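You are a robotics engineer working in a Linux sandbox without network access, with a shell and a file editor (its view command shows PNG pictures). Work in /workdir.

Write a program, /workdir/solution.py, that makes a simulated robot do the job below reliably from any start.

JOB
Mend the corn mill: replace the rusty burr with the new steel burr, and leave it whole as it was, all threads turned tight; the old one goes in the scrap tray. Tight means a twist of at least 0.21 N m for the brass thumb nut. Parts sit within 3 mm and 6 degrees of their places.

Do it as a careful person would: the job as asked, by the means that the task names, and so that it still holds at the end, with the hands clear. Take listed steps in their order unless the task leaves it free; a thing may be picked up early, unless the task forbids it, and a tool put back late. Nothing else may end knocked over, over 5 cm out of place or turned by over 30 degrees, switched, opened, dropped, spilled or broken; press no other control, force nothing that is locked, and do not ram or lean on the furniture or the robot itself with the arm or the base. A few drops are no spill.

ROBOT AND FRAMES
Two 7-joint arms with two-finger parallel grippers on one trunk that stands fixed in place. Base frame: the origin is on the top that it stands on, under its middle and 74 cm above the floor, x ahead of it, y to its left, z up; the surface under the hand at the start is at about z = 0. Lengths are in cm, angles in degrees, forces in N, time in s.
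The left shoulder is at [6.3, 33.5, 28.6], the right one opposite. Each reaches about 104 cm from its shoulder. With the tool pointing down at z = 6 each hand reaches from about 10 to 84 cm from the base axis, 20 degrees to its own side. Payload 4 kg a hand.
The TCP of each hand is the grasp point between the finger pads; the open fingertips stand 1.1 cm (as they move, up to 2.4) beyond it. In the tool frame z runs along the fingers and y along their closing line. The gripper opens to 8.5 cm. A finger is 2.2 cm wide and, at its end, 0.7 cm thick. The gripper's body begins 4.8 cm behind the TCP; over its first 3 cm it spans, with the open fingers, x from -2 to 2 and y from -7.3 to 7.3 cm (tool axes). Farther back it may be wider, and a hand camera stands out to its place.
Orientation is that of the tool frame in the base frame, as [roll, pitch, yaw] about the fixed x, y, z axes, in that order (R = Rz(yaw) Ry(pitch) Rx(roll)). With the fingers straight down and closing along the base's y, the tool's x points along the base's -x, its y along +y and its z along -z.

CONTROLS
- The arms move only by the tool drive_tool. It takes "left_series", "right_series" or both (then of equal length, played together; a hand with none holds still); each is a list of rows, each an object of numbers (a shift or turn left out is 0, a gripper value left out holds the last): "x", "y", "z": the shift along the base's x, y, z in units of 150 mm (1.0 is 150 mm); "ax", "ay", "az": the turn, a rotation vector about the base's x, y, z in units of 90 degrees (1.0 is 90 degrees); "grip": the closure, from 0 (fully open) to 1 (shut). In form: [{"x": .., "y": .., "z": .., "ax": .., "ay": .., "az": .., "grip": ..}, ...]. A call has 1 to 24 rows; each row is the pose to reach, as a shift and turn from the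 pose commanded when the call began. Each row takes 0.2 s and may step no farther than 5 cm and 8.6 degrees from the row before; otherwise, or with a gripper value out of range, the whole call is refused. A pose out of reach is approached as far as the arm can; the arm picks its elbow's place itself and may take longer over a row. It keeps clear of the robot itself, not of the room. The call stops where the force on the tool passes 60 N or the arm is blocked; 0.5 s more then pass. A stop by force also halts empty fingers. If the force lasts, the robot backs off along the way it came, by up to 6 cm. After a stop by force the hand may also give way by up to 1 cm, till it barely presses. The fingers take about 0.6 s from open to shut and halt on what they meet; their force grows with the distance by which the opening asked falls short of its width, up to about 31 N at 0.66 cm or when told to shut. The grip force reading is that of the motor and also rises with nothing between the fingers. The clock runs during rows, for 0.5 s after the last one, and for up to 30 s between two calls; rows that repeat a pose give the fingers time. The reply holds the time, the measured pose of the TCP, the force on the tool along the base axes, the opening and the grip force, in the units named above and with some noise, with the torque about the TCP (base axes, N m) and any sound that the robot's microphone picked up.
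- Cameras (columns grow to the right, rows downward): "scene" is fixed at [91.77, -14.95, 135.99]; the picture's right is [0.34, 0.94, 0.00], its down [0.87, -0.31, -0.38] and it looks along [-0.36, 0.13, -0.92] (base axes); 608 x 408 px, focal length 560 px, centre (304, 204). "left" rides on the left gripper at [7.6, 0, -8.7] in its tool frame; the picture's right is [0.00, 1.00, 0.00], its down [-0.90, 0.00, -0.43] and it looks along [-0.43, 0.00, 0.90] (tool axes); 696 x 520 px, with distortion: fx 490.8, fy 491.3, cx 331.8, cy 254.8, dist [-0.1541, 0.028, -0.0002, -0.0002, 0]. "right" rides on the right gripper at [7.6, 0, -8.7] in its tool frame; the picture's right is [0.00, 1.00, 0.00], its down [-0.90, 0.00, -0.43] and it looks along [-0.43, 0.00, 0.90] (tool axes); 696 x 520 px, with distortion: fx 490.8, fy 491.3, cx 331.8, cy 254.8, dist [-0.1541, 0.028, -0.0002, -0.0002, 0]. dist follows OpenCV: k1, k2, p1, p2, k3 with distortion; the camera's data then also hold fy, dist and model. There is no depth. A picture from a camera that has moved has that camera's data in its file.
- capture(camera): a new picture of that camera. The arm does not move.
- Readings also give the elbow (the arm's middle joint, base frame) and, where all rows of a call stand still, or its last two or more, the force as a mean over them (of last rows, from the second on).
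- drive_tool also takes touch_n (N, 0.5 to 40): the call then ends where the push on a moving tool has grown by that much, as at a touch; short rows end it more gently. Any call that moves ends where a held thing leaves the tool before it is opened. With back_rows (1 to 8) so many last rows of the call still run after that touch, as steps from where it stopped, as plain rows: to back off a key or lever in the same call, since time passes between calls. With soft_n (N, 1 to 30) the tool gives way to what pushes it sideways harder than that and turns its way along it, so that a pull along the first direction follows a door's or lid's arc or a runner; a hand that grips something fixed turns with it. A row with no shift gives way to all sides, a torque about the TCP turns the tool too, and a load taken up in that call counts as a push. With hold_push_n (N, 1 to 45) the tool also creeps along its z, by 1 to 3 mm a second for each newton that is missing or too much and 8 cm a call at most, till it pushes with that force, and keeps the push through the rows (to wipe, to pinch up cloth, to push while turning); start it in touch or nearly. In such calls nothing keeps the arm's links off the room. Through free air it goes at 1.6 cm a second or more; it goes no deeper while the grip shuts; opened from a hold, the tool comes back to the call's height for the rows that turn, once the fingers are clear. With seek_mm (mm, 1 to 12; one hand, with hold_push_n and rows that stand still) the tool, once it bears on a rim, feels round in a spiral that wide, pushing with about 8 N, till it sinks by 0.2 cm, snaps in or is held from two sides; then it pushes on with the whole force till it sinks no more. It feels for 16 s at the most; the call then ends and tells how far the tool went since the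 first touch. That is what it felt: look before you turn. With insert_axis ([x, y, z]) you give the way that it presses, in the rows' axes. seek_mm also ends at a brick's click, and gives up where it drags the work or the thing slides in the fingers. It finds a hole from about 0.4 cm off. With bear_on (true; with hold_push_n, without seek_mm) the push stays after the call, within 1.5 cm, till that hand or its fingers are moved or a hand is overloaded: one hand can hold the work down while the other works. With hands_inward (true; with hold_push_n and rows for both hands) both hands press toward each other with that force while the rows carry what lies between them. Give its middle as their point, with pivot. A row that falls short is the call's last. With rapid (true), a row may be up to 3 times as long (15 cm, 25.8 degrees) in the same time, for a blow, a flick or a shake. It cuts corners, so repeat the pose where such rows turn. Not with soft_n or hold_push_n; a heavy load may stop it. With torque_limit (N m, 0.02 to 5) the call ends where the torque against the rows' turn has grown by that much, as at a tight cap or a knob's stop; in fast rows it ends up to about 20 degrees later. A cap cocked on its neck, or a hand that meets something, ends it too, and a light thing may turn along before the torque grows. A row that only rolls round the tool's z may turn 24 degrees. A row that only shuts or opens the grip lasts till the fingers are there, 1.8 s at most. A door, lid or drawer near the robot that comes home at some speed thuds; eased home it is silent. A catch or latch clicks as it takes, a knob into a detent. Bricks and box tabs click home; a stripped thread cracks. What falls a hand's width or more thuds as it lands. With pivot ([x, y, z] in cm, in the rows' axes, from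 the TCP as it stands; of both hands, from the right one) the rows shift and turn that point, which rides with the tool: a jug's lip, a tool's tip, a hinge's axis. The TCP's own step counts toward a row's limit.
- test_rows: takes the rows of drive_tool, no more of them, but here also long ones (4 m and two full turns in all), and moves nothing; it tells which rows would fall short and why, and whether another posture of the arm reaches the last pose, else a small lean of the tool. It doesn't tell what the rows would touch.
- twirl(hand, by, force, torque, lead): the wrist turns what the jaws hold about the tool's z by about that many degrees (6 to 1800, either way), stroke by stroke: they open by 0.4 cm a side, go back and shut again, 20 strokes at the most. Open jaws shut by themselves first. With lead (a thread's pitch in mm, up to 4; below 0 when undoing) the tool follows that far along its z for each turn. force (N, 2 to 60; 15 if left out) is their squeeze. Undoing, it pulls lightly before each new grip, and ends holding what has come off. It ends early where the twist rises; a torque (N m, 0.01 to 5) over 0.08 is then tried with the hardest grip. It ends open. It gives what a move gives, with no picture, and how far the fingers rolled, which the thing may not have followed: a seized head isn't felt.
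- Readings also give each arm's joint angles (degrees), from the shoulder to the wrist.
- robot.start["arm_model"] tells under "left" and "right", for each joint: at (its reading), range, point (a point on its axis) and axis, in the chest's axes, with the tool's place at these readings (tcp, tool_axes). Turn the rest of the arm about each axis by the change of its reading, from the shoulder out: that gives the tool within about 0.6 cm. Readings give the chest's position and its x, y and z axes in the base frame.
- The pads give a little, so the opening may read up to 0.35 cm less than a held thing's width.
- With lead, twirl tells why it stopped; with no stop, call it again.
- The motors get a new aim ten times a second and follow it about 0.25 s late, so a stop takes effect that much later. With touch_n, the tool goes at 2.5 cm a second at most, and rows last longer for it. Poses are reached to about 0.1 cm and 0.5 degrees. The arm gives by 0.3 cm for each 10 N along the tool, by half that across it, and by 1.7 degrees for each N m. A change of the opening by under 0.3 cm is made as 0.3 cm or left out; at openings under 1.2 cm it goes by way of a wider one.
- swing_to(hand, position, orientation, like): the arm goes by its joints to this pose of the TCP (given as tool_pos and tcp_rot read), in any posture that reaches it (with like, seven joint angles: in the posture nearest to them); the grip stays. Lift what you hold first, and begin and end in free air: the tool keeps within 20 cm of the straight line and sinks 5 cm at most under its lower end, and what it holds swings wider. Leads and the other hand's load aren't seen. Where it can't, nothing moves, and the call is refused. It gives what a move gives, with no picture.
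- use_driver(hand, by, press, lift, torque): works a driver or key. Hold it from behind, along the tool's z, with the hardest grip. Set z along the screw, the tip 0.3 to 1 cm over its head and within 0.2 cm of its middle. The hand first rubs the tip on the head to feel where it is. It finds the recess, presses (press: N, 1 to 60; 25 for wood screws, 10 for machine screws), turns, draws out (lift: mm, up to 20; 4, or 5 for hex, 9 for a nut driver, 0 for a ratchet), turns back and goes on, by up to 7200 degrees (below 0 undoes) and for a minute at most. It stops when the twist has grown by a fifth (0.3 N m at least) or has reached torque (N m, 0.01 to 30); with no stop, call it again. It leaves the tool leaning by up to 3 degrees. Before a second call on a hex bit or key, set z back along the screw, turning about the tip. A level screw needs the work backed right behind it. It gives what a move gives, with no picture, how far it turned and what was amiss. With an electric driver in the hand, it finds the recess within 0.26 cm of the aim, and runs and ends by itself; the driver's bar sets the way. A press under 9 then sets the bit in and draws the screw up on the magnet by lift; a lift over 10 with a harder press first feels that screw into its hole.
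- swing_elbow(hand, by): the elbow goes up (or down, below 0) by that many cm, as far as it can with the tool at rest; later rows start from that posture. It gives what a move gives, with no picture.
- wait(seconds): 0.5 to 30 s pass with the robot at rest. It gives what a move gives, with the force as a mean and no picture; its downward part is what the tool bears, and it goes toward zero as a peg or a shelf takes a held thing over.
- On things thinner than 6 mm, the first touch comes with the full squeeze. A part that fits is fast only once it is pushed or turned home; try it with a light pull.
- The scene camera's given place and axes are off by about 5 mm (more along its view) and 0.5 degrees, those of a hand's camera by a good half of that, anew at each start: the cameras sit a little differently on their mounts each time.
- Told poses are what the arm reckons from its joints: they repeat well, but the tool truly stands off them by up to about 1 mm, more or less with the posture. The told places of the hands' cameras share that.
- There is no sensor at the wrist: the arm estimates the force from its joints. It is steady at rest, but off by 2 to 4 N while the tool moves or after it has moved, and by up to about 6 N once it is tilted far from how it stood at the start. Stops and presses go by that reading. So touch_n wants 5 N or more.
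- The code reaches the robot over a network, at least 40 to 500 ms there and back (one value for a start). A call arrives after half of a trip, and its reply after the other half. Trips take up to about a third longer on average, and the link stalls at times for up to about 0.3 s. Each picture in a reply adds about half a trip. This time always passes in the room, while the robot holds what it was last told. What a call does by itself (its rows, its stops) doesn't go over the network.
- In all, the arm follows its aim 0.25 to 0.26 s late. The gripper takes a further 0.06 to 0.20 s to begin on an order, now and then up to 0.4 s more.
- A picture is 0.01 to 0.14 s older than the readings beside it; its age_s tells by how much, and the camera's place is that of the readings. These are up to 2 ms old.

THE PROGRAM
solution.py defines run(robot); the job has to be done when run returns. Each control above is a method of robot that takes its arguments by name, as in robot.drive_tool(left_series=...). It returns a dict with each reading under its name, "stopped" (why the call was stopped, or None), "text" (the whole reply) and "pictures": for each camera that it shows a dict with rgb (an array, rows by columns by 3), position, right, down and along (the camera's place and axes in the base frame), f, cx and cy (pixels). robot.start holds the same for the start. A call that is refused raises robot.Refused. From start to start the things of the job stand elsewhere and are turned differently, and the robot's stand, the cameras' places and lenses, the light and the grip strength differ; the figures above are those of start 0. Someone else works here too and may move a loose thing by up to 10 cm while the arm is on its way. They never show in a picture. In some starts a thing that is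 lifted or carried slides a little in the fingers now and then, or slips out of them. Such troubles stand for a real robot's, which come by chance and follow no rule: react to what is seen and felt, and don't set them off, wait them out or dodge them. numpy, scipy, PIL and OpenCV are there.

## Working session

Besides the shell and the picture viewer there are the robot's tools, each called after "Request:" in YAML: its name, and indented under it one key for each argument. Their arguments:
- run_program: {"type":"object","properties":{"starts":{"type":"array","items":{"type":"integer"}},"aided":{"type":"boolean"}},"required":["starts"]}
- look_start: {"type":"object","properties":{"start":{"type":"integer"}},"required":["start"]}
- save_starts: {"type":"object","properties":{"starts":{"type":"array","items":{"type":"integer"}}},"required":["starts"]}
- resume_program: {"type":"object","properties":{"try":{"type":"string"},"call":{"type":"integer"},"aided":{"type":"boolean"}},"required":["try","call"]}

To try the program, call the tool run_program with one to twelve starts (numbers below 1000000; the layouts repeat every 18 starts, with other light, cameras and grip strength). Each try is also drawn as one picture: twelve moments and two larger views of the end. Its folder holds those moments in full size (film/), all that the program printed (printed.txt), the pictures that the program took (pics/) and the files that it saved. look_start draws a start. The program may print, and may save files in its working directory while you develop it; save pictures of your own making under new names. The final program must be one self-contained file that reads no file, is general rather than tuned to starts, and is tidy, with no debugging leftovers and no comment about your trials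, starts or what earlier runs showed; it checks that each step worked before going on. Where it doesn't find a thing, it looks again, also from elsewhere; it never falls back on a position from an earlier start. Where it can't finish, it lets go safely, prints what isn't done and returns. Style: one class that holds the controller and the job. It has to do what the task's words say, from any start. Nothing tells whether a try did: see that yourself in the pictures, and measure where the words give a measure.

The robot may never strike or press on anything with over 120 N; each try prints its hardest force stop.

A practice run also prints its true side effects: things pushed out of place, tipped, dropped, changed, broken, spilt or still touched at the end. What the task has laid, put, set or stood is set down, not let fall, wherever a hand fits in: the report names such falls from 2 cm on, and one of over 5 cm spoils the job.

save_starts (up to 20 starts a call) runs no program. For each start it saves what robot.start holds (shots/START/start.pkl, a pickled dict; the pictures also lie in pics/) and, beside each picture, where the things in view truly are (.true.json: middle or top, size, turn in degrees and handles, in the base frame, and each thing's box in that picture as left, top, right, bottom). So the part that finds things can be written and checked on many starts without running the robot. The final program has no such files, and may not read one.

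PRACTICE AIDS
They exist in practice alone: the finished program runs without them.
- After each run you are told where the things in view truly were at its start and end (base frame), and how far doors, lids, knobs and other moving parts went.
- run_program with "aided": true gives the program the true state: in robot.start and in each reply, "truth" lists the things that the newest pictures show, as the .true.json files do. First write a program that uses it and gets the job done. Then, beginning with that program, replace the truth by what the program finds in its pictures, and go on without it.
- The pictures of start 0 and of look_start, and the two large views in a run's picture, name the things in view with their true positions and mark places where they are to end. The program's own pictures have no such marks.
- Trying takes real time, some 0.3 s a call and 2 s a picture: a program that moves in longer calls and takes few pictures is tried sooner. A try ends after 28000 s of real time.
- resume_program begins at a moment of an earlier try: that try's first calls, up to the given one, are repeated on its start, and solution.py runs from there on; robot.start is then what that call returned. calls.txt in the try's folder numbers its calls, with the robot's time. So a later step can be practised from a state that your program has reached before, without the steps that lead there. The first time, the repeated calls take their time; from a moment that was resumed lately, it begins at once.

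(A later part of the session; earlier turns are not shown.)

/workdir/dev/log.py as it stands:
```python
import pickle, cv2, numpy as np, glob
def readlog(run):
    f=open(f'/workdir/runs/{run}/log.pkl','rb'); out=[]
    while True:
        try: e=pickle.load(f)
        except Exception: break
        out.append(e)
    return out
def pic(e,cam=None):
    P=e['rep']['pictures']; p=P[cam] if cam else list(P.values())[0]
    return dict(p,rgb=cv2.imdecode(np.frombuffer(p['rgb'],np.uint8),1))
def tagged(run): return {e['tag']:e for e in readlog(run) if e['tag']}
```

```bash
cd /workdir; sed -n 470,913p src/b_job.py
```

```text
                if self.glimpse(name, view, placing(p * [1, 1, 0]), 25):
                    return self.at[name]
                if side and self.glimpse(name, self.look_at_scene(), mill, 50):
                    return self.at[name]
            self.tumbled |= {name} & set(FALLEN)
            raise RuntimeError(f'the {name} is nowhere to be seen')
        finally:
            self.at.setdefault(name, last)

    def confirm(self, name, leeway):
        """Look again at a thing. It is a trouble if it is gone, or has moved by more than the leeway."""
        before = self.at[name]
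        if not self.sight(name, self.look(), before, 0.8 if self.on_spindle(before) else 11):
            self.mislaid.add(name)
            raise RuntimeError(f'the {name} is not where it was')
        at = self.at[name]
        period = 360 if on_its_side(at) else SHAPES[name].period
        spin = wrap(at.yaw - before.yaw, period) if period else 0.0
        at.yaw = before.yaw + spin
        at.R = at.R if at.tilt else turn(at.yaw * UP)
        if np.linalg.norm(at.p - before.p) > leeway or max(abs(spin), abs(at.tilt - before.tilt)) > 15 * leeway:
            raise RuntimeError(f'the {name} has moved')
        return at

    # ------------------------------------------------------------ handling

    def held_at(self):
        hand = hand_at(self.measured())
        R = hand.R @ self.hold.R
        return SimpleNamespace(p=hand.p + hand.R @ self.hold.p, R=R, yaw=bearing(R[:, 0]))

    def hold_as(self, at):
        hand = hand_at(self.measured())
        self.hold = SimpleNamespace(p=(at.p - hand.p) @ hand.R, R=hand.R.T @ at.R)

    def holding(self, p, yaw):
        """The pose that holds the part upright at a place."""
        R = turn(yaw * UP) @ self.hold.R.T
        roll, pitch, azimuth = Rotation.from_matrix(R).as_euler('xyz', degrees=True)
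        return np.array([*(p - R @ self.hold.p), self.aim[3] + wrap(azimuth - self.aim[3]), -pitch, wrap(roll - 180)])

    def check_hold(self):
        name = self.held
        if name and ('left the tool' in (self.reply['stopped'] or '') or self.read('gripper_width') < self.grip.width - 0.6):
            self.lose_sight()
            raise RuntimeError(f'the {name} has slipped out of the fingers')

    def lose_sight(self):
        """The held part is loose somewhere below, and may lie anyhow."""
        name, at = self.held, self.held_at()
        self.at[name], self.held = placing(at.p, at.yaw), None
        self.mislaid.add(name)
        self.tumbled.add(name)

    def gauge(self):
        """Measure how the held part sits in the fingers; tells whether it was seen there."""
        views, thing, guess, spin = [self.look()], SHAPES[self.held], self.held_at(), self.grip.spin
        for slide, tilt in ((0.8, 10), (1.6, 25)):
            fit = search(views, thing, guess, [slide, 0.3, slide, 1, tilt, spin], self.aim[3])
            if abs(fit.x[4]) < 2.5:
                fit = refine(views, thing, guess, [0.4, 0.15, 0.4, 0, 0, spin / 2], self.aim[3], fit.x[:6] * [1, 1, 1, 0, 0, 1])
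            if plausible(fit):
                self.hold_as(fit)
                return True
        return False

    def reach_for(self, name, grip, poses, bother=None):
        """Bring the open fingers round a part, with a look from higher up and another at the last moment."""
        at = self.at[name]
        grasp = self.travel(poses, 7, at.p, grip.opening + 1, bother)
        for height, leeway in ((2.5, 1.5), (0.0, 1.0)):
            before, at = at, self.confirm(name, leeway)
            offset = turn((at.yaw - before.yaw) * UP) @ (grasp[:3] - before.p - before.R @ grip.point)
            grasp = pose_of(at.p + at.R @ grip.point + offset, grasp[3] + at.yaw - before.yaw, grasp[4])
            if height:
                self.move(raised(grasp, height), opening=grip.opening)
        self.move(raised(grasp, 2))
        if not self.move(grasp, step=1.0, touch_n=10) and self.aim[2] > grasp[2] + (0.8 if bother else 0.3):
            raise RuntimeError(f'the fingers met something at the {name}')
        self.grip = grip

    def pinch(self, name):
        if abs(self.jaws(0) - self.grip.width) > 0.3:
            raise RuntimeError(f'the fingers did not close on the {name}')

    def lift(self):
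        at = self.held_at()
        self.move(raised(self.aim, max(SPINDLE_TOP + 1.5 - at.p[2], 0) if self.on_spindle(at) else 3), step=1.5)

    def awkward(self, name):
        """Whether a part is held askew, has fallen over, or stands where its proper grip can't well be had."""
        if self.held:
            return self.grip is not GRIPS[name]
        at, grip = self.where(name), GRIPS[name]
        if at.tilt or self.on_spindle(at) or self.at_its_spot(name):
            return at.tilt > 0
        options = self.ranked(grasps(grip, at), grip.opening + 1, self.posts(at.p))[:10]
        return not any(self.way_over(pose, 7, grip.opening + 1) for cost, pose in options if cost < 8)

    def at_its_spot(self, name):
        return name in self.spots and np.linalg.norm(self.at[name].p - self.spots[name].p) < 1.5

    def pinch_as_it_lies(self, name):
        """Pick a part up so that the hand can rock it toward upright about the closing line."""
        lie = self.at[name]
        self.reach_for(name, *pinches(name, lie), bother=lambda pose: rocking(lie, pose)[1])
        self.pinch(name)
        at = self.at.pop(name)
        rocked = self.aim + [0, 0, 0, 0, rocking(at, self.aim)[0], 0]
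        frame = tool_axes(self.aim) @ tool_axes(rocked).T @ turn(at.yaw * UP)
        corners = np.vstack(bodies_of(POSTS[name][:1], at))
        middle = corners.mean(axis=0)
        self.hold_as(place_of(middle + ((corners - middle) @ frame[:, 2]).min() * frame[:, 2], frame))
        self.held = name
        self.lift()

    def set_right(self, name):
        """See to it that a part stands upright with room round it; it is rocked by a quarter turn at a time."""
        for _ in range(5):
            if not self.awkward(name):
                return
            if not self.held:
                self.spot_for(name)
                self.pinch_as_it_lies(name)
            self.carry_aside(name, bother=lambda pose: strain(self.shoulder, pose * [1, 1, 1, 1, -1, 1]))
            self.move(raised(self.aim, -7), step=0.6, touch_n=7)
            self.lose_sight()
            self.jaws(self.grip.opening)
            self.move(drawn_back(self.aim, 4), raised(drawn_back(self.aim, 4), 4), step=2.0)
        raise RuntimeError(f'the {name} will not stand')

    def take(self, name):
        self.set_right(name)
        if self.held:
            return
        self.reach_for(name, GRIPS[name], grasps(GRIPS[name], self.at[name]))
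        self.pinch(name)
        self.hold_as(self.at[name])
        self.hold.p[1], self.held = 0.0, name
        if not self.gauge():
            self.held = None
            raise RuntimeError(f'the {name} does not sit right in the fingers')
        del self.at[name]
        self.tumbled.discard(name)
        self.lift()

    def carry(self, p, yaws, height, bother=None):
        """Bring the held part to a height over a place, turned as suits the arm best; returns its yaw."""
        pose = self.travel([self.holding(p, yaw) for yaw in yaws], height, p, bother=bother)
        return bearing((tool_axes(pose) @ self.hold.R)[:, 0])

    def carry_aside(self, name, bother=None):
        spot = self.spot_for(name)
        return self.carry(spot.p, [spot.yaw] if name == 'crank' else range(0, 360, 15), 3.5, bother)

    def lower(self, floor):
        """Let the held part down till it is borne; tells whether that was at the height expected."""
        for _ in range(3):
            before = self.held_at().p[2]
            borne = not self.move(raised(self.aim, floor - 0.4 - before), step=0.6, touch_n=7)
            self.gauge()
            if self.held_at().p[2] < floor + (0.45 if borne else 0.15):
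                return True
            if self.held_at().p[2] > before - 0.2:
                break
        return False

    def let_go(self, p):
        """Open on a part that stands at a place, draw back and see that it has stayed."""
        name, self.held = self.held, None
        self.at[name] = placing(p, self.held_at().yaw)
        self.jaws(self.grip.opening)
        self.move(raised(self.aim, 7))
        return self.confirm(name, 1.5)

    def set_down(self, p, yaw):
        self.gauge()
        self.move(self.holding(p + 3 * UP, yaw))
        if not self.lower(p[2]):
            return False
        self.let_go(p)
        return True

    def ease_on(self, seat, yaw):
        """Slide the held part down the spindle, feeling for the bore and then for the flats where it sticks."""
        if self.lower(seat):
            return True
        self.call('drive_tool', **self.series([self.aim] * 3), hold_push_n=10, seek_mm=2.5, insert_axis=[0, 0, -1])
        self.aim = self.measured()
        if self.lower(seat):
            return True
        for spin in (7, -7, 14, -14, 21, -21) if self.held in ('steel burr', 'crank') else ():
            p = self.held_at().p + 0.3 * UP
            self.move(raised(self.aim, 0.3), self.holding(p, yaw + spin))
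            if self.lower(seat):
                return True
        return False

    # ------------------------------------------------------------ the job

    def outlooks(self):
        """Views of the top, each with the place and the reach to search: the scene camera's first, then the hands'."""
        ahead = placing((45, 0, 0))
        yield view_of(self.robot.start['pictures']['scene']), ahead, 55
        for hand in SIDES:
            self.use(hand)
        yield self.look_at_scene(), ahead, 55
        for hand, side in SIDES.items():
            self.use(hand)
            for azimuth in (-20, 25, 65):
                p = self.shoulder * [1, 1, 0] + 48 * unit(-side * azimuth)
                self.swing_over(p)
                yield self.look(), placing(p), 35

    def find_mill(self):
        """Find the mill and the leaflet, and choose the arm that reaches the one without passing over the other."""
        for view, guess, reach in self.outlooks():
            if self.sight('mill', view, guess, reach):
                break
        else:
            raise RuntimeError('the mill is nowhere to be seen')
        mill = self.at['mill']
        self.first_sight = view, mill.p
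        self.sight('leaflet', view, mill, 55)

        def hindrance(hand):
            arm = np.linspace([6.3, 33.5 * SIDES[hand], 0], mill.p, 20)
            blocked = 'leaflet' in self.at and beside(arm, spread_out(POSTS['leaflet'], self.at['leaflet'])).min() < 3
            return abs(np.linalg.norm(arm[0] - mill.p) - 50) + 20 * blocked

        self.use(min(SIDES, key=hindrance))

    def measure_mill(self):
        """Measure the mill from several sides, which also tells how the hand's camera really sits, and take stock."""
        self.mount, rough = np.zeros(6), self.at['mill']
        self.regroup()
        views = [self.look()]
        if not self.sight('mill', views[0], rough, 5):
            raise RuntimeError('the hand does not see the mill')
        if not self.sight('leaflet', views[0], self.at.get('leaflet', rough), 8 if 'leaflet' in self.at else 55):
            self.sight('leaflet', self.look_at_scene(), rough, 55)
        mill = self.at['mill']
        over = pose_of(mill.p + 27 * UP, self.outward(mill.p))
        self.move(over)
        low = raised(over, SEATS['nut'] + GRIPS['nut'].height - 27)
        spans = [next((a for a in way * np.array([150, 125, 100, 75]) if self.reachable([low, raised(low, 0, a)])), way * 50)
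                 for way in (-1, 1)]
        self.stroke = over[3] + np.array(spans)
        for height, spin in ((0, spans[1] * 2 / 3), (0, 0), (-3, spans[0] / 2), (-3, spans[0])):
            self.move(raised(over, height, spin))
            views.append(self.look())
        fit = refine(views, SHAPES['mill'], mill, [0.5, 0.5, 0.1, 0, 0, 2], mount_doubt=[0.25] * 6,
                     reaches=(14, 12, 10, 8, 6, 4, 3, 2, 2))
        if not plausible(fit):
            raise RuntimeError('the views of the mill do not agree')
        self.mount, self.at['mill'] = fit.x[6:], placing(fit.p * [1, 1, 0], fit.yaw)
        mill, views = self.at['mill'], [remounted(view, self.mount) for view in views]
        first_view, first_place = self.first_sight
        first_view = remounted(first_view, np.pad((mill.p - first_place) @ first_view.R, (0, 3)))
        for name in ('nut', 'crank', 'hopper', 'rusty burr'):
            self.at[name] = placing(mill.p + SEATS[name] * UP, mill.yaw)
        for name in ('tray', 'steel burr'):
            if not any(self.sight(name, view, mill, 45) for view in (views[0], first_view)):
                self.mislaid.add(name)
        self.map_table(views)

    def make_room(self):
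        for name in ('tray', 'steel burr'):
            self.where(name)
        self.spots = {}
        for name in ('hopper', 'crank', 'nut'):
            self.spot_for(name)

    def reach_for_nut(self, azimuth):
        grip = GRIPS['nut']
        self.reach_for('nut', grip, [grasp_of(grip, self.where('nut'), azimuth)])

    def turn_nut(self, start, end, **feel):
        """One stroke of the wrist that follows the thread; the fingers first go back to its start."""
        level = pose_of([*self.at['mill'].p[:2], self.aim[2]], self.aim[3])
        if abs(self.aim[3] - start) > 5:
            self.jaws(3.9)
        if np.any(level != self.aim):
            self.move(level)
        if abs(self.aim[3] - start) > 5:
            self.move(raised(level, 0, start - level[3]), spin=23.5)
        self.pinch('nut')
        return self.move(raised(self.aim, LEAD * (end - start) / 360, end - start), spin=20, **feel)

    def undo_nut(self):
        """Turn the nut up its thread till a light pull lifts it off."""
        if self.held or not self.on_spindle(self.where('nut')):
            return
        grip = GRIPS['nut']
        self.reach_for_nut(self.stroke[0])
        while self.aim[2] - grip.height < THREAD_START + 0.7:
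            self.turn_nut(*self.stroke)
            level = self.aim
            if level[2] - grip.height > THREAD_START + 0.08:
                if self.move(raised(level, 0.7), step=0.25, touch_n=7):
                    self.hold_as(placing(self.aim[:3] - grip.height * UP))
                    self.held = 'nut'
                    del self.at['nut']
                    return
                self.move(level)
        raise RuntimeError('the nut does not come off')

    def lay_aside(self, name):
        spot = self.spot_for(name)
        self.set_right(name)
        if not self.held and self.at_its_spot(name):
            return
        self.take(name)
        if not self.set_down(spot.p, self.carry_aside(name)):
            self.table.room[np.linalg.norm(self.table.cells - spot.p, axis=2) < 5 + POSTS[name][0][3]] = 0
            del self.spots[name]
            raise RuntimeError(f'something lies where the {name} was to go')

    def scrap(self):
        """Lay the rusty burr in the middle of the tray."""
        name = 'rusty burr'
        self.where('tray')
        if not self.held and self.floor_under(self.where(name).p) == TRAY_FLOOR:
            return
        self.take(name)
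        yaw = self.carry(self.at['tray'].p + TRAY_FLOOR * UP, range(0, 360, 10), 8)
        self.move(self.holding(self.confirm('tray', 2).p + 3.9 * UP, yaw))
        if not self.set_down(self.confirm('tray', 2).p + TRAY_FLOOR * UP, yaw):
            raise RuntimeError('the burr did not reach the floor of the tray')
        if self.floor_under(self.at[name].p) != TRAY_FLOOR:
            raise RuntimeError('the burr is not in the tray')

    def seated(self, name, seat):
        at = self.where(name)
        askew = abs(wrap(at.yaw - self.at['mill'].yaw)) if name == 'crank' else 0
        return self.on_spindle(at) and at.p[2] < seat + 0.35 and askew < 5

    def install(self, name):
        """Put a part on the spindle, turned as it was; the nut comes to rest on the start of its thread."""
        mill, period = self.at['mill'], SHAPES[name].period
        seat = THREAD_START if name == 'nut' else SEATS[name]
        if not self.held and self.seated(name, seat):
            return
        if self.held and abs(self.holding(mill.p, 0)[4]) < self.grip.lean / 2:
            self.lay_aside(name)
        self.take(name)
        yaw = self.carry(mill.p + seat * UP, mill.yaw + np.arange(0, 360, period or 15), SPINDLE_TOP + 1.5 - seat)
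        for height in (0.9, 0.5):
            self.gauge()
            self.move(self.holding(mill.p + (SPINDLE_TOP + height) * UP, yaw), step=1.0)
        if not self.ease_on(seat, yaw):
            raise RuntimeError(f'the {name} does not go down the spindle')
        if name == 'crank':
            self.move(self.holding(self.held_at().p, mill.yaw + CRANK_DRAG))
        self.let_go(mill.p + seat * UP)
        self.spots.pop(name, None)
        if not self.seated(name, seat):
            raise RuntimeError(f'the {name} does not sit on its seat')

    def run_nut_down(self):
        """Turn the nut on in long strokes, stopping well short of its seat."""
        span = self.stroke[1] - self.stroke[0]
        self.install('nut')
        self.reach_for_nut(self.stroke[1])
        while self.run_down + span < 360 * (THREAD_START - SEATS['nut'] - 0.05) / LEAD:
            self.run_down += span
            if not self.turn_nut(*self.stroke[::-1], torque_limit=0.45):
                break
        self.at['nut'] = placing(self.aim[:3] - GRIPS['nut'].height * UP)
        self.jaws(GRIPS['nut'].opening)
        self.move(raised(self.aim, 7))

    def tighten_nut(self):
        """Twirl the nut till it bears the twist twice over."""
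        self.reach_for_nut(self.stroke @ [0.3, 0.7])
        tight = 0
        for twist in TWISTS:
            reply = self.call('twirl', hand=self.hand, by=540, force=20, torque=twist, lead=10 * LEAD)
            self.take_bearings()
            tight = tight + 1 if 'torque asked' in (reply['stopped'] or '') else 0
            if tight == 2:
                break
        self.move(raised(self.aim, 7))
        if tight < 2 or self.confirm('nut', 1).p[2] > SEATS['nut']:
            raise RuntimeError('the nut is not tight on its seat')

    def inspect(self):
        """See that the old burr is still in the tray and the mill whole, and end with the hand high up."""
        self.mislaid.add('tray')
        self.where('tray')
        self.confirm('rusty burr', 11)
        self.scrap()
        mill = self.at['mill']
        if not plausible(refine([self.look_down_on(mill.p + 4 * UP)], SHAPES['mill'], mill, [0.2, 0.2, 0.1, 0, 0, 2])):
            raise RuntimeError('the mill does not look whole')

    def recover(self):
        """Get the hand, with the part that it holds, clear of the work."""
        if self.held:
            self.lift()
        elif self.hand and self.aim[2] < 26:
            if self.read('grasp_force') > 5:
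                self.jaws(self.read('gripper_width') + 1)
            self.move(raised(self.aim, 7))

    def give_up(self):
        """Set down what is held, and draw back."""
        if self.held:
            self.attempt(self.lay_aside, self.held)
        self.works(self.recover)

    def works(self, step, *arguments):
        try:
            step(*arguments)
        except (RuntimeError, self.robot.Refused) as trouble:
            print(f'Trouble: {trouble}')
            return False
        return True

    def attempt(self, *step):
        for _ in range(8):
            if self.works(*step):
                return True
            self.works(self.recover)
        return False

    def run(self):
        steps = [('find the mill', self.find_mill), ('measure the mill', self.measure_mill),
                 ('find room for the parts', self.make_room), ('undo the nut', self.undo_nut),
                 *((f'take the {name} off', self.lay_aside, name) for name in ('nut', 'crank', 'hopper')),
                 ('put the rusty burr in the tray', self.scrap),
                 *((f'fit the {name}', self.install, name) for name in ('steel burr', 'hopper', 'crank')),
                 ('screw the nut on', self.run_nut_down), ('tighten the nut', self.tighten_nut),
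                 ('check the work', self.inspect)]
        for index, (_, *step) in enumerate(steps):
            if not self.attempt(*step):
                self.give_up()
                print('Not done: ' + ', '.join(title for title, *_ in steps[index:]) + '.')
                return
        print('The mill is mended.')


def run(robot):
    MillMender(robot).run()
```

```bash
cd /workdir; cat dev/wrap.py; cat dev/x_fall.py; cat dev/build.sh; ls runs | tail -15; ls runs/013_start51; cat runs/013_start51/printed.txt | head -60
```

```text
# ======== development only: log of calls, pictures and fits ========
import pickle as _pk, time as _tm, sys as _sys
_N={'nut':'brass thumb nut','crank':'mill crank','hopper':'mill hopper','rusty burr':'rusty burr','steel burr':'steel burr','tray':'scrap','leaflet':'leaflet','mill':'mill hopper'}
def _true(truth,name):
    T={t['name']:t for t in truth or []}
    if _N[name] not in T: return None
    t=T[_N[name]]; yaw=t['yaw']
    if name=='tray': return placing(np.array(t['top'])*[1,1,0],yaw)
    c=np.array(t['centre'],float)
    if name=='leaflet': return placing(c*[1,1,0]-9.65*unit(yaw+90),yaw)
    if name=='mill': return placing(c*[1,1,0],yaw)
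    if name=='crank':
        s=np.radians(t['tilt']); c=c-(4.9*np.cos(s)+2.7*np.sin(s))*unit(yaw)-[0,0,2.7*np.cos(s)-4.9*np.sin(s)]
    else: c[2]-={'nut':0.9,'hopper':3.85}.get(name,1.1)
    a=placing(c,yaw); a.tilt=t['tilt']; return a
_TR=open('trace.txt','w'); _S=SimpleNamespace(job=None,truth=None)
def _say(*a): print(*a,file=_TR,flush=True)
def _stack():
    f=_sys._getframe(2); o=[]; name=''
    while f:
        if f.f_locals.get('self') is _S.job and f.f_code.co_name not in('call','attempt','works','run','<genexpr>','<listcomp>','look'):
            o.append(f.f_code.co_name); name=name or (f.f_locals.get('name') if f.f_code.co_name not in('use',) else '') or ''
        f=f.f_back
    return '.'.join(o[::-1])+(':'+name.replace(' ','_') if name else '')
def _r(v,n=2): return ' '.join(f'{x:.{n}f}' for x in v)
class _Log:
    def __init__(self, robot):
        self._r=robot; self.Refused,self.start,self._n,self._f=robot.Refused,robot.start,0,open('log.pkl','wb')
        self._rec('start',{},robot.start,'start')
    def _rec(self,name,k,rep,tag):
        pics={c:dict(p,rgb=cv2.imencode('.png',np.ascontiguousarray(p['rgb']),[cv2.IMWRITE_PNG_COMPRESSION,1])[1].tobytes()) for c,p in rep.get('pictures',{}).items()}
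        if pics: _S.truth=rep.get('truth')
        _pk.dump(dict(n=self._n,name=name,args=k,tag=tag,cpu=_tm.process_time(),wall=_tm.time(),rep=dict(rep,pictures=pics),mount=None if _S.job is None else _S.job.mount),self._f); self._f.flush()
    def __getattr__(self,name):
        def f(**k):
            tag=_stack()
            try: rep=getattr(self._r,name)(**k)
            except self.Refused as e:
                _say(self._n,tag,name,'REFUSED',e); raise
            if name!='test_rows': self._n+=1
            self._rec(name,k,rep,tag); h=_S.job.hand or 'right'
            if name=='test_rows':
                if 'every row' not in rep['text']: _say('    test',tag,rep['text'][:200])
            elif 't' in rep:
                e=rep[h+'_tcp_rot']; extra=[x for x in rep['text'][rep['text'].find('chest axes'):].split('\n')[1:] if not x.startswith('stopped')]
                _say(f"{self._n} t{rep['t']:.0f} {tag} {'' if name=='drive_tool' else name} [{_r(rep[h+'_tool_pos'])} | {e[2]:.0f} {-e[1]:.1f} {wrap(e[0]-180):.1f}] F{_r(rep[h+'_force'],0)} Mz{rep[h+'_moment'][2]} w{rep[h+'_gripper_width']} J{_r(rep[h+'_joint angles'],0)} e{rep[h+'_elbow'][2]:.0f} {(rep['stopped'] or '')[:110]} {extra or ''}")
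            else: _say(self._n,'PIC',tag)
            return rep
        return f
_plausible=plausible
_MID={'nut':(0,0,0.9),'crank':(4.9,0,2.7),'hopper':(0,0,3.85),'steel burr':(0,0,1.1),'rusty burr':(0,0,1.1)}
def plausible(fit):
    L=_sys._getframe(1).f_locals; name=L.get('name') if _sys._getframe(1).f_code.co_name in('note','glimpse') else _S.job.held or 'mill'
    if not getattr(fit,'said',0):
        fit.said=1; t=_true(_S.truth,name); per=SHAPES[name].period; e=fit.p-t.p if t else 0
        if t and name in _MID and max(t.tilt,fit.tilt)>15: e=fit.p+fit.R@_MID[name]-[x['centre'] for x in _S.truth if x['name']==_N[name]][0]
        _say(f"      fit {name} [{_r(fit.p)}] yaw {fit.yaw:.1f} tilt {fit.tilt:.1f} e{fit.edges:.2f} c{fit.colours:.2f}"+('' if _plausible(fit) else ' NO')+(f" ERR {_r(e)} yaw {wrap(fit.yaw-t.yaw,per) if per else 0:.1f} true tilt {t.tilt}" if t else '')+(' mount '+_r(fit.x[6:]) if fit.x[6:].any() else ''))
    return _plausible(fit)
_print=print
def print(*a,**k):
    if 'file' not in k: _print('!!!',*a,file=_TR,flush=True); _print(f"t{_S.job.reply['t']:.0f}",end=' ')
    _print(*a,**k)
_choose=MillMender.spot_for
def _choose2(self,name):
    new=name not in self.spots; at=_choose(self,name)
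    if new: _say('   SPOT',name,_r(at.p,0),round(at.yaw))
    return at
MillMender.spot_for=_choose2
def _after(job): pass
def run(robot):
    _S.job=J=MillMender(_Log(robot)); J.run(); _after(J); print(f'cpu {_tm.process_time():.0f}')

# ---- experiment: drop each part on purpose from the carrying height and let the program recover
import os as _os
_NUM=int(_os.getcwd().rsplit('start',1)[-1]) if 'start' in _os.getcwd() else 0
_S.drop=False; _rng=np.random.default_rng(_NUM)
_series=MillMender.series
def _series2(self,poses,opening=None):
    out=_series(self,poses,opening)
    if _S.drop and self.held and _sys._getframe(1).f_code.co_name=='move' and 'carry' in _stack():
        P=np.array(poses); d=np.linalg.norm(P[:,:2]-self.at['mill'].p[:2],axis=1); e=np.linalg.norm(P[:,:2]-P[-1,:2],axis=1)
        ok=np.flatnonzero((P[:,2]>P[:,2].max()-3)&(d>(11 if self.held!='nut' else 8))&((e>9)|(self.held!='rusty burr')))
        if len(ok):
            k=int(_rng.choice(ok)); rows=out[f'{self.hand}_series']; _S.drop=False
            for r in rows[k:]: r['grip']=float(1-(self.grip.width+0.8)/8.53)
            del rows[k+4:]; _say('   DROP',self.held,'row',k,_r(poses[k])); name=self.held
            self.call('drive_tool',**out); self.aim=self.measured(); self.lose_sight(); self.jaws(0); raise RuntimeError('dropped '+name)
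    return out
MillMender.series=_series2
def run(robot):
    _S.job=J=MillMender(_Log(robot))
    for step in (J.find_mill,J.measure_mill,J.make_room,J.undo_nut): J.attempt(step)
    for name in ('nut','crank','hopper','rusty burr','steel burr'):
        _S.drop=True; t=J.reply['t']
        ok=J.attempt(*((J.scrap,) if name=='rusty burr' else (J.install,name) if name=='steel burr' else (J.lay_aside,name)))
        T=[x for x in _S.truth or [] if x['name']==_N[name]]
        print('RESULT',name,ok,'not dropped' if _S.drop else '',f"{J.reply['t']-t:.0f}s",[(x['centre'],x['tilt']) for x in T])
        if not ok:
            _S.drop=False; J.give_up()
            if J.held: break
            if name in J.mislaid: J.at.pop(name,None)
        if J.reply['t']>1100: break
    print('end')
#!/bin/sh
cd /workdir
if [ "$1" = final ]; then cat src/a_vision.py src/b_job.py > solution.py; else shift; cat src/a_vision.py src/b_job.py dev/wrap.py "$@" > solution.py; fi
python -m py_compile solution.py && rm -rf __pycache__
012_start45
012_start46
012_start47
013_start48
013_start49
013_start50
013_start51
013_start52
013_start53
013_start54
013_start55
013_start56
013_start57
013_start58
013_start59
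calls.txt
film
film.png
log.pkl
pics
printed.txt
solution.py
trace.txt
t29 Trouble: there is no room for the hopper
t32 Trouble: there is no room for the hopper
t32 Trouble: there is no room for the hopper
t32 Trouble: there is no room for the hopper
t32 Trouble: there is no room for the hopper
t32 Trouble: there is no room for the hopper
t32 Trouble: there is no room for the hopper
t32 Trouble: there is no room for the hopper
t123 Trouble: there is no room for the nut
t124 Trouble: there is no room for the nut
t125 Trouble: there is no room for the nut
t126 Trouble: there is no room for the nut
t126 Trouble: there is no room for the nut
t127 Trouble: there is no room for the nut
t128 Trouble: there is no room for the nut
t129 Trouble: there is no room for the nut
t130 RESULT nut False not dropped 7s [([53.0, -27.0, 16.5], 0)]
t130 Trouble: there is no room for the nut
t130 Trouble: there is no room for the nut
t131 Trouble: there is no room for the nut
t132 Trouble: there is no room for the nut
t133 Trouble: there is no room for the nut
t134 Trouble: there is no room for the nut
t134 Trouble: there is no room for the nut
t135 Trouble: there is no room for the nut
t137 end
```

```bash
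cd /workdir; cut -c1-220 runs/013_start51/trace.txt | head -120; cat dev/pics.py; cat dev/dry.py
```

```text
      fit mill [52.72 -26.34 0.00] yaw 0.1 tilt 0.0 e0.52 c0.65 ERR -0.28 0.66 0.00 yaw 0.1 true tilt 0.0
      fit leaflet [62.42 2.65 0.00] yaw 6.9 tilt 0.0 e0.71 c0.93 ERR -0.16 1.33 0.00 yaw -0.1 true tilt 0.0
1 t6 find_mill.use  [34.80 -30.10 45.94 | 180 -0.0 0.0] F1 1 -0 Mz-0.07 w8.51 J109 -26 62 82 24 109 139 e67  
2 t14 measure_mill.regroup.swing_over swing_to [60.75 -26.35 46.00 | 7 24.9 0.1] F-0 -1 -0 Mz0.16 w8.51 J12 15 8 66 -4 74 3 e69  
3 PIC measure_mill
      fit mill [53.44 -27.24 0.00] yaw 0.3 tilt 0.0 e0.55 c0.79 ERR 0.44 -0.24 0.00 yaw 0.3 true tilt 0.0
      fit leaflet [62.21 1.47 0.00] yaw 7.1 tilt 0.0 e0.88 c0.10 NO
4 PIC measure_mill.look_at_scene
      fit leaflet [62.44 2.62 0.00] yaw 7.1 tilt 0.0 e0.69 c0.69
5 t17 measure_mill.move  [53.34 -27.22 26.95 | 8 0.3 -0.1] F-0 -0 -0 Mz0.09 w8.51 J12 24 7 82 -3 73 3 e67  
6 t20 measure_mill.move  [53.41 -27.25 27.01 | 108 -0.1 -0.3] F0 -0 1 Mz-0.01 w8.51 J-3 26 -15 82 7 74 95 e67  
7 PIC measure_mill
8 t24 measure_mill.move  [53.39 -27.16 27.00 | 8 -0.0 -0.1] F-1 -1 1 Mz0.07 w8.51 J11 25 6 82 -2 74 3 e67  
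9 PIC measure_mill
10 t27 measure_mill.move  [53.39 -27.24 23.96 | -68 0.1 -0.2] F-1 -0 1 Mz0.0 w8.51 J22 27 24 86 -11 70 -64 e66  
11 PIC measure_mill
12 t29 measure_mill.move  [53.39 -27.18 24.03 | -142 -0.0 0.1] F-1 -2 0 Mz0.02 w8.51 J33 29 41 86 -20 72 -131 e65  
13 PIC measure_mill
      fit mill [53.06 -27.02 -0.00] yaw 0.2 tilt 0.0 e0.57 c0.73 ERR 0.06 -0.02 -0.00 yaw 0.2 true tilt 0.0 mount -0.36 0.31 0.18 -0.08 0.12 0.07
      fit tray [78.17 -21.31 0.00] yaw -18.5 tilt 0.0 e0.95 c1.00 ERR -0.13 0.19 0.00 yaw 0.5 true tilt 0.0
      fit steel burr [58.33 -11.03 0.00] yaw -24.3 tilt 0.0 e0.78 c1.00 ERR -0.07 0.07 0.00 yaw 1.7 true tilt 0
!!! Trouble: there is no room for the hopper
14 t32 recover.move  [53.36 -27.20 31.02 | -142 -0.0 0.1] F-1 -0 2 Mz-0.13 w8.51 J33 26 42 77 -18 83 -134 e66  
!!! Trouble: there is no room for the hopper
!!! Trouble: there is no room for the hopper
!!! Trouble: there is no room for the hopper
!!! Trouble: there is no room for the hopper
!!! Trouble: there is no room for the hopper
!!! Trouble: there is no room for the hopper
!!! Trouble: there is no room for the hopper
15 t33 undo_nut.reach_for_nut.reach_for.travel.move:nut  [53.01 -26.97 25.46 | -143 -0.0 0.0] F-0 -1 1 Mz-0.02 w5.31 J34 28 42 85 -19 74 -133 e66  
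16 PIC undo_nut.reach_for_nut.reach_for.confirm:nut
      fit nut [53.06 -27.02 15.60] yaw 0.2 tilt 0.0 e0.62 c1.00 ERR 0.06 -0.02 0.00 yaw 0.0 true tilt 0
17 t34 undo_nut.reach_for_nut.reach_for.move:nut  [53.04 -27.00 20.95 | -143 -0.0 0.1] F0 0 1 Mz-0.02 w4.32 J33 31 40 90 -21 67 -131 e64  
18 PIC undo_nut.reach_for_nut.reach_for.confirm:nut
      fit nut [53.06 -27.02 15.60] yaw 0.2 tilt 0.0 e0.69 c1.00 ERR 0.06 -0.02 0.00 yaw 0.0 true tilt 0
19 t36 undo_nut.reach_for_nut.reach_for.move:nut  [53.05 -26.98 20.50 | -143 -0.0 0.0] F-0 -1 1 Mz0.08 w4.32 J33 31 40 91 -21 66 -131 e64  
20 t37 undo_nut.reach_for_nut.reach_for.move:nut  [52.98 -27.09 18.44 | -143 0.1 0.1] F0 -1 1 Mz-0.01 w4.32 J32 32 39 93 -22 63 -130 e64  
21 t38 undo_nut.turn_nut.pinch.jaws:nut  [52.99 -27.04 18.47 | -142 -0.0 0.1] F-0 -1 1 Mz0.21 w3.07 J32 32 39 93 -22 63 -129 e64  
22 t43 undo_nut.turn_nut.move  [52.98 -27.00 18.56 | 158 0.1 0.0] F0 0 -1 Mz-0.06 w3.04 J-32 60 -87 90 59 87 102 e50  
23 t44 undo_nut.turn_nut.jaws  [52.98 -27.01 18.57 | 158 0.1 0.0] F1 -1 -0 Mz-0.09 w3.97 J-32 60 -87 90 59 87 102 e50  
24 t48 undo_nut.turn_nut.move  [53.04 -26.99 18.60 | -142 -0.0 0.1] F-0 -0 1 Mz0.03 w3.97 J50 52 83 93 -52 82 -104 e54  
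25 t50 undo_nut.turn_nut.pinch.jaws:nut  [53.01 -27.03 18.57 | -142 -0.0 0.1] F-1 -1 0 Mz-0.02 w3.04 J50 52 83 93 -52 82 -104 e54  
26 t54 undo_nut.turn_nut.move  [53.02 -27.01 18.66 | 158 -0.2 0.0] F-1 1 1 Mz-0.07 w3.01 J-32 56 -83 90 56 84 104 e52  
27 t55 undo_nut.turn_nut.jaws  [53.04 -27.03 18.67 | 158 0.2 -0.3] F0 -0 1 Mz-0.1 w3.9 J-32 56 -83 90 56 84 104 e52  
28 t60 undo_nut.turn_nut.move  [53.07 -26.97 18.76 | -142 -0.0 0.1] F-1 -0 0 Mz-0.07 w3.9 J51 55 87 93 -55 86 -102 e52  
29 t61 undo_nut.turn_nut.pinch.jaws:nut  [53.07 -26.98 18.71 | -142 -0.0 0.1] F-1 -1 1 Mz-0.16 w3.01 J51 55 87 93 -55 86 -102 e52  
30 t65 undo_nut.turn_nut.move  [53.03 -27.04 18.80 | 158 -0.2 -0.1] F-3 2 -2 Mz-0.05 w3.01 J-33 59 -86 90 59 86 103 e51  
31 t66 undo_nut.turn_nut.jaws  [53.05 -27.05 18.80 | 158 -0.2 -0.1] F-2 -0 -0 Mz0.05 w3.9 J-33 58 -86 90 58 86 102 e51  
32 t71 undo_nut.turn_nut.move  [53.07 -26.94 18.81 | -142 0.1 0.3] F0 0 -0 Mz0.14 w3.9 J51 54 86 93 -53 85 -103 e53  
33 t72 undo_nut.turn_nut.pinch.jaws:nut  [53.07 -26.96 18.78 | -142 0.1 0.2] F0 0 1 Mz0.1 w3.01 J50 53 86 93 -53 85 -103 e53  
34 t77 undo_nut.turn_nut.move  [53.07 -27.03 18.87 | 158 -0.0 -0.1] F-2 -1 0 Mz0.0 w3.01 J-32 56 -83 90 56 84 104 e52  
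35 t78 undo_nut.turn_nut.jaws  [53.07 -27.03 18.87 | 158 -0.0 -0.1] F-1 -2 2 Mz0.0 w3.9 J-32 56 -83 90 56 84 104 e52  
36 t82 undo_nut.turn_nut.move  [53.02 -26.92 18.96 | -142 0.2 0.0] F-1 -0 -0 Mz-0.11 w3.9 J50 53 85 93 -53 85 -104 e53  
37 t83 undo_nut.turn_nut.pinch.jaws:nut  [53.04 -27.00 18.87 | -143 0.2 -0.1] F0 -2 -0 Mz0.05 w3.01 J50 53 85 93 -53 85 -104 e53  
38 t88 undo_nut.turn_nut.move  [53.01 -27.03 18.97 | 158 -0.0 -0.1] F-2 0 -1 Mz-0.04 w3.01 J-32 57 -84 90 56 85 104 e52  
39 t89 undo_nut.turn_nut.jaws  [53.02 -27.03 18.98 | 158 -0.1 -0.1] F-0 -1 -0 Mz0.12 w3.9 J-32 56 -83 90 56 84 104 e52  
40 t94 undo_nut.turn_nut.move  [53.04 -26.99 19.06 | -142 -0.0 0.2] F0 -0 1 Mz-0.03 w3.9 J50 52 84 93 -52 83 -104 e54  
41 t94 undo_nut.turn_nut.pinch.jaws:nut  [53.04 -27.00 19.02 | -142 -0.0 0.1] F1 -0 2 Mz-0.22 w3.01 J50 52 84 93 -52 83 -104 e54  
42 t99 undo_nut.turn_nut.move  [53.02 -27.02 19.10 | 158 -0.1 -0.2] F-1 0 -1 Mz0.01 w3.01 J-33 60 -88 90 60 89 101 e50  
43 t100 undo_nut.turn_nut.jaws  [53.02 -27.02 19.11 | 158 -0.1 -0.2] F0 -1 0 Mz0.02 w3.9 J-33 60 -88 90 60 88 102 e50  
44 t105 undo_nut.turn_nut.move  [53.05 -26.97 19.11 | -142 -0.0 0.1] F0 1 1 Mz0.06 w3.9 J51 55 88 93 -55 87 -102 e52  
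45 t106 undo_nut.turn_nut.pinch.jaws:nut  [53.05 -26.99 19.08 | -142 -0.0 0.2] F1 1 1 Mz0.05 w3.01 J51 55 88 93 -55 87 -102 e52  
46 t110 undo_nut.turn_nut.move  [53.03 -27.03 19.17 | 158 -0.2 -0.1] F-2 0 -1 Mz-0.13 w3.01 J-32 57 -84 90 56 85 104 e52  
47 t111 undo_nut.turn_nut.jaws  [53.04 -27.03 19.18 | 158 -0.1 -0.1] F-2 -1 0 Mz-0.04 w3.9 J-32 56 -84 90 56 85 104 e52  
48 t116 undo_nut.turn_nut.move  [53.01 -26.94 19.16 | -142 -0.1 0.0] F0 2 1 Mz-0.01 w3.9 J51 57 91 93 -57 89 -100 e51  
49 t117 undo_nut.turn_nut.pinch.jaws:nut  [53.01 -27.02 19.23 | -142 -0.1 -0.1] F2 -0 2 Mz0.11 w3.01 J51 57 91 93 -57 89 -100 e51  
50 t122 undo_nut.turn_nut.move  [53.05 -27.02 19.32 | 158 0.2 -0.3] F-2 -0 0 Mz-0.09 w3.01 J-32 56 -83 89 55 84 105 e53  
51 t123 undo_nut.move  [53.04 -27.04 19.97 | 158 0.1 -0.2] F-1 -0 -0 Mz0.0 w3.01 J-32 55 -83 89 54 85 106 e53  
!!! Trouble: there is no room for the nut
52 t124 recover.lift.move  [53.01 -27.05 21.72 | 158 0.1 -0.3] F0 0 -0 Mz-0.02 w3.01 J-32 54 -84 87 53 86 107 e54  
!!! Trouble: there is no room for the nut
53 t125 recover.lift.move  [53.03 -27.04 21.81 | 158 0.1 -0.2] F0 1 -0 Mz0.0 w3.01 J-32 54 -84 87 53 86 107 e54  
!!! Trouble: there is no room for the nut
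54 t126 recover.lift.move  [53.03 -27.05 21.80 | 158 0.1 -0.2] F0 1 -0 Mz0.01 w3.01 J-32 54 -84 87 53 86 107 e54  
!!! Trouble: there is no room for the nut
55 t126 recover.lift.move  [53.03 -27.05 21.79 | 158 0.1 -0.2] F0 1 -0 Mz0.0 w3.01 J-32 54 -84 87 53 86 107 e54  
!!! Trouble: there is no room for the nut
56 t127 recover.lift.move  [53.03 -27.05 21.80 | 158 0.1 -0.2] F0 1 -0 Mz0.01 w3.01 J-32 54 -84 87 53 86 107 e54  
!!! Trouble: there is no room for the nut
57 t128 recover.lift.move  [53.03 -27.05 21.80 | 158 0.1 -0.2] F0 1 -0 Mz0.0 w3.01 J-32 54 -84 87 53 86 107 e54  
!!! Trouble: there is no room for the nut
58 t129 recover.lift.move  [53.03 -27.05 21.80 | 158 0.1 -0.2] F0 1 -0 Mz-0.01 w3.01 J-32 54 -84 87 53 86 107 e54  
!!! Trouble: there is no room for the nut
59 t130 recover.lift.move  [53.03 -27.05 21.80 | 158 0.1 -0.2] F0 1 -0 Mz-0.02 w3.01 J-32 54 -84 87 53 86 107 e54  
!!! RESULT nut False not dropped 7s [([53.0, -27.0, 16.5], 0)]
!!! Trouble: there is no room for the nut
60 t130 give_up.recover.lift.move  [53.03 -27.05 21.80 | 158 0.1 -0.2] F0 1 -0 Mz0.01 w3.01 J-32 54 -84 87 53 86 107 e54  
!!! Trouble: there is no room for the nut
61 t131 give_up.recover.lift.move  [53.03 -27.05 21.80 | 158 0.1 -0.2] F0 1 -0 Mz0.0 w3.01 J-32 54 -84 87 53 86 107 e54  
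!!! Trouble: there is no room for the nut
62 t132 give_up.recover.lift.move  [53.03 -27.05 21.80 | 158 0.1 -0.2] F0 1 -0 Mz0.01 w3.01 J-32 54 -84 87 53 86 107 e54  
!!! Trouble: there is no room for the nut
63 t133 give_up.recover.lift.move  [53.03 -27.04 21.80 | 158 0.1 -0.2] F0 1 -0 Mz0.02 w3.01 J-32 54 -84 87 53 86 107 e54  
!!! Trouble: there is no room for the nut
64 t134 give_up.recover.lift.move  [53.03 -27.05 21.80 | 158 0.1 -0.2] F0 1 -0 Mz-0.02 w3.01 J-32 54 -84 87 53 86 107 e54  
!!! Trouble: there is no room for the nut
65 t134 give_up.recover.lift.move  [53.03 -27.05 21.80 | 158 0.1 -0.2] F0 1 -0 Mz0.01 w3.01 J-32 54 -84 87 53 86 107 e54  
!!! Trouble: there is no room for the nut
66 t135 give_up.recover.lift.move  [53.03 -27.05 21.80 | 158 0.1 -0.2] F0 1 -0 Mz0.01 w3.01 J-32 54 -84 87 53 86 107 e54  
!!! Trouble: there is no room for the nut
67 t136 give_up.recover.lift.move  [53.03 -27.05 21.80 | 158 0.1 -0.2] F0 1 -0 Mz0.01 w3.01 J-32 54 -84 87 53 86 107 e54  
68 t137 give_up.recover.lift.move  [53.03 -27.05 21.80 | 158 0.1 -0.2] F0 1 -0 Mz0.01 w3.01 J-32 54 -84 87 53 86 107 e54  
!!! end
"""python pics.py cols scale run:n,n,n ..."""
from vt import *
ims=[]
for a in sys.argv[3:]:
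    run,ns=a.split(':'); L=readlog(run)
    for n in ns.split(','):
        e=[e for e in L if e['n']==int(n) and e['rep'].get('pictures')][0]; im=pic(e)['rgb'].copy()
        cv2.putText(im,f"{run} {n}",(5,20),0,0.6,(255,255,0),2); ims.append(im)
sheet(ims,int(sys.argv[1]),float(sys.argv[2]))
"""dry run with a fake robot and fake fits, to catch python errors and see the plans"""
import sys,pickle,json,numpy as np,time,os
from scipy.spatial.transform import Rotation
s=int(sys.argv[1]); os.makedirs(f'/tmp/dry{s}',exist_ok=True); os.chdir(f'/tmp/dry{s}'); G={}; exec(compile(open('/workdir/solution.py').read(),'solution.py','exec'),G)
globals().update({k:v for k,v in G.items() if k not in('print','run','__builtins__')})
st0=pickle.load(open(f'/workdir/shots/{s}/start.pkl','rb')); T=[]
for c in ['left','right','scene']: T+=json.load(open(f'/workdir/shots/{s}/pics/000_{c}.true.json'))['things']
W={n:_true(T,n) for n in _N}; M=W['mill']
if W['leaflet'] is None: W['leaflet']=placing([-12,M.p[1],0],90)
for n in('nut','crank','hopper','rusty burr'): W[n]=placing(M.p+SEATS[n]*UP,M.yaw)
W['steel burr'].p[2]=0
class R:
    class Refused(Exception): pass
    def __init__(self):
        self.start=st0; self.st={k:v for k,v in st0.items() if k not in('pictures','truth')}; self.st['pictures']={}; self.held=None; self.turned=0
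    def hand(self,h): return SimpleNamespace(p=np.array(self.st[h+'_tool_pos'],float),R=Rotation.from_euler('xyz',self.st[h+'_tcp_rot'],degrees=True).as_matrix())
    def drive_tool(self,**k):
        self.st['stopped']=None
        for h in('left','right'):
            rows=k.get(h+'_series')
            if not rows: continue
            assert len(rows)<=24; json.dumps(k)
            V=np.array([[r.get(a,0) for a in('x','y','z','ax','ay','az')] for r in [{}]+rows]); d=np.diff(V,axis=0)
            assert np.linalg.norm(d[:,:3],axis=1).max()*15<=5, 'step'
            a=np.linalg.norm(d[:,3:],axis=1).max()*90
            if a>8.6 and (np.abs(d[:,3:5]).max()>1e-4 or a>24): print('turn step',a)
            H=self.hand(h); self.st[h+'_tool_pos']=list(H.p+V[-1,:3]*15)
            self.st[h+'_tcp_rot']=list(Rotation.from_matrix(turn(V[-1,3:]*90)@H.R).as_euler('xyz',degrees=True)); H=self.hand(h)
            if self.held:
                Rr=H.R@self.hold.R; W[self.held]=SimpleNamespace(p=H.p+H.R@self.hold.p,R=Rr,yaw=bearing(Rr[:,0]))
                p=W[self.held].p
                if 'touch_n' in k and V[-1,2]<0:
                    fl=(16.3 if self.held=='nut' else SEATS[self.held]) if np.hypot(*(p-M.p)[:2])<1 else 0.4 if np.hypot(*(p-W['tray'].p)[:2])<3 else 0
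                    if p[2]<fl: self.st[h+'_tool_pos'][2]+=fl-p[2]; p[2]=fl; self.st['stopped']='touch'
            if 'grip' in rows[-1]:
                w=8.53*(1-rows[-1]['grip'])
                if w<0.1:
                    n=min(GRIPS,key=lambda n:np.linalg.norm(W[n].p+GRIPS[n].height*UP-(GRIPS[n].back)*unit(bearing(H.R[:,0]))-H.p)); w=GRIPS[n].width
                    self.held=n; self.hold=SimpleNamespace(p=(W[n].p-H.p)@H.R,R=H.R.T@W[n].R)
                else: self.held=None
                self.st[h+'_gripper_width']=w
            self.st[h+'_joint angles']=[0]*7
        self.st['t']+=0.2*len(rows or k['left_series'])+0.8
        return dict(self.st)
    def swing_to(self,hand,position,orientation,like=None):
        json.dumps([position,orientation,like]); self.st[hand+'_tool_pos']=position; self.st[hand+'_tcp_rot']=orientation; self.st['t']+=8; return dict(self.st)
    def swing_elbow(self,**k): return dict(self.st)
    def capture(self,camera):
        p=dict(st0['pictures'][camera])
        if camera!='scene': p=dict(st0['pictures']['scene'])
        return dict(stopped=None,text='',pictures={camera:p})
    def test_rows(self,**k):
        json.dumps(k); return dict(stopped=None,text='every row',pictures={})
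    def twirl(self,**k): json.dumps(k); W['nut'].p[2]=15.6; return dict(self.st,stopped='torque asked')
def fake(views,thing,guess,*a,**k):
    n=[n for n in SHAPES if SHAPES[n] is thing][0]; w=W[n]; yaw=guess.yaw+wrap(w.yaw-guess.yaw,thing.period) if thing.period else guess.yaw
    return SimpleNamespace(p=w.p.copy(),R=turn((yaw-w.yaw)*UP)@w.R,yaw=yaw,tilt=0,x=np.zeros(12),edges=1,colours=1)
G['search']=G['refine']=fake; G['hide_fingers']=lambda *a:None
G['labels_at']=lambda v,uv:(((uv-M.p)@unit(M.yaw+90)>-15)&(np.linalg.norm(uv-M.p,axis=-1)<36))*1; G['project']=lambda v,p:p
G['run'](R())
```

```bash
cd /workdir/dev; cat vt.py; python pics.py 3 0.7 013_start51:3,4,7,9,11,13 && echo ok
```

```text
import sys,pickle,json,time; sys.path.insert(0,'/workdir/dev'); sys.path.insert(0,'/workdir/src')
from a_vision import *
from log import *
N={'nut':'brass thumb nut','crank':'mill crank','hopper':'mill hopper','rusty burr':'rusty burr','steel burr':'steel burr','tray':'scrap','leaflet':'leaflet','mill':'mill hopper'}
def true(truth,name):
    T={t['name']:t for t in truth}
    if N[name] not in T: return None
    t=T[N[name]]; yaw=t['yaw']
    if name=='tray': return placing(np.array(t['top'])*[1,1,0],yaw)
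    c=np.array(t['centre'],float)
    if name=='leaflet': return placing(c*[1,1,0]-9.65*unit(yaw+90),yaw)
    if name=='mill': return placing(c*[1,1,0],yaw)
    if name=='crank':
        s=np.radians(t['tilt']); c=c-(4.9*np.cos(s)+2.7*np.sin(s))*unit(yaw)-[0,0,2.7*np.cos(s)-4.9*np.sin(s)]
    else: c[2]-={'nut':0.9,'hopper':3.85}.get(name,1.1)
    if abs(c[2])<0.12: c[2]=0
    a=placing(c,yaw); a.tilt=t['tilt']; return a
def views(run,mount=np.zeros(6),hand='right'):
    out={}; last=None
    for e in readlog(run):
        r=e['rep']
        if 't' in r: last=r
        if e['tag'] and r.get('pictures'): out[e['tag']]=(e,last)
    def get(t):
        e,l=out[t]; v=view_of(pic(e)); v.truth=e['rep'].get('truth')
        if 'scene' in e['rep']['pictures']: return v
        v.hand=SimpleNamespace(p=np.array(l[hand+'_tool_pos']),R=Rotation.from_euler('xyz',l[hand+'_tcp_rot'],degrees=True).as_matrix()); v.w=l[hand+'_gripper_width']
        v=remounted(v,mount); hide_fingers(v,v.hand,v.w); return v
    return out,get
COL={WOOD:(200,160,110),PAPER:(255,255,255),STEEL:(120,160,255),IRON:(50,50,50),RUST:(200,90,0),RED:(255,0,0),BRASS:(255,255,0)}
def paint(v):
    o=np.zeros(v.image.shape,np.uint8); o[:]=(0,120,0)
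    for k,c in COL.items(): o[(v.labels&k)>0]=c
    h=v.labels==HIDDEN; o[h]=np.clip(v.image[h]*1.5+[40,0,60],0,255); return o
def overlay(v,fits,im=None):
    im=v.image.astype(np.uint8) if im is None else im
    for name,f in fits:
        uv,_,seen=edges_in(v,SHAPES[name].edges,f.p,f.R)
        for a in uv[seen]: cv2.circle(im,tuple(map(int,a*8)),9,(0,255,0),-1,cv2.LINE_AA,3)
    return im
def sheet(ims,cols,sc=1,f='/workdir/view/a.png'):
    ims=[cv2.resize(i,None,fx=sc,fy=sc,interpolation=cv2.INTER_AREA if sc<1 else cv2.INTER_CUBIC) for i in ims]
    H=max(i.shape[0] for i in ims); W=max(i.shape[1] for i in ims); ims=[cv2.copyMakeBorder(i,0,H-i.shape[0],0,W-i.shape[1],0) for i in ims]
    while len(ims)%cols: ims.append(np.zeros_like(ims[0]))
    cv2.imwrite(f,np.vstack([np.hstack(ims[i:i+cols]) for i in range(0,len(ims),cols)])[:,:,::-1])
def err(f,t,name): return np.r_[f.p-t.p,wrap(f.yaw-t.yaw,SHAPES[name].period) if SHAPES[name].period else 0]
ok
```

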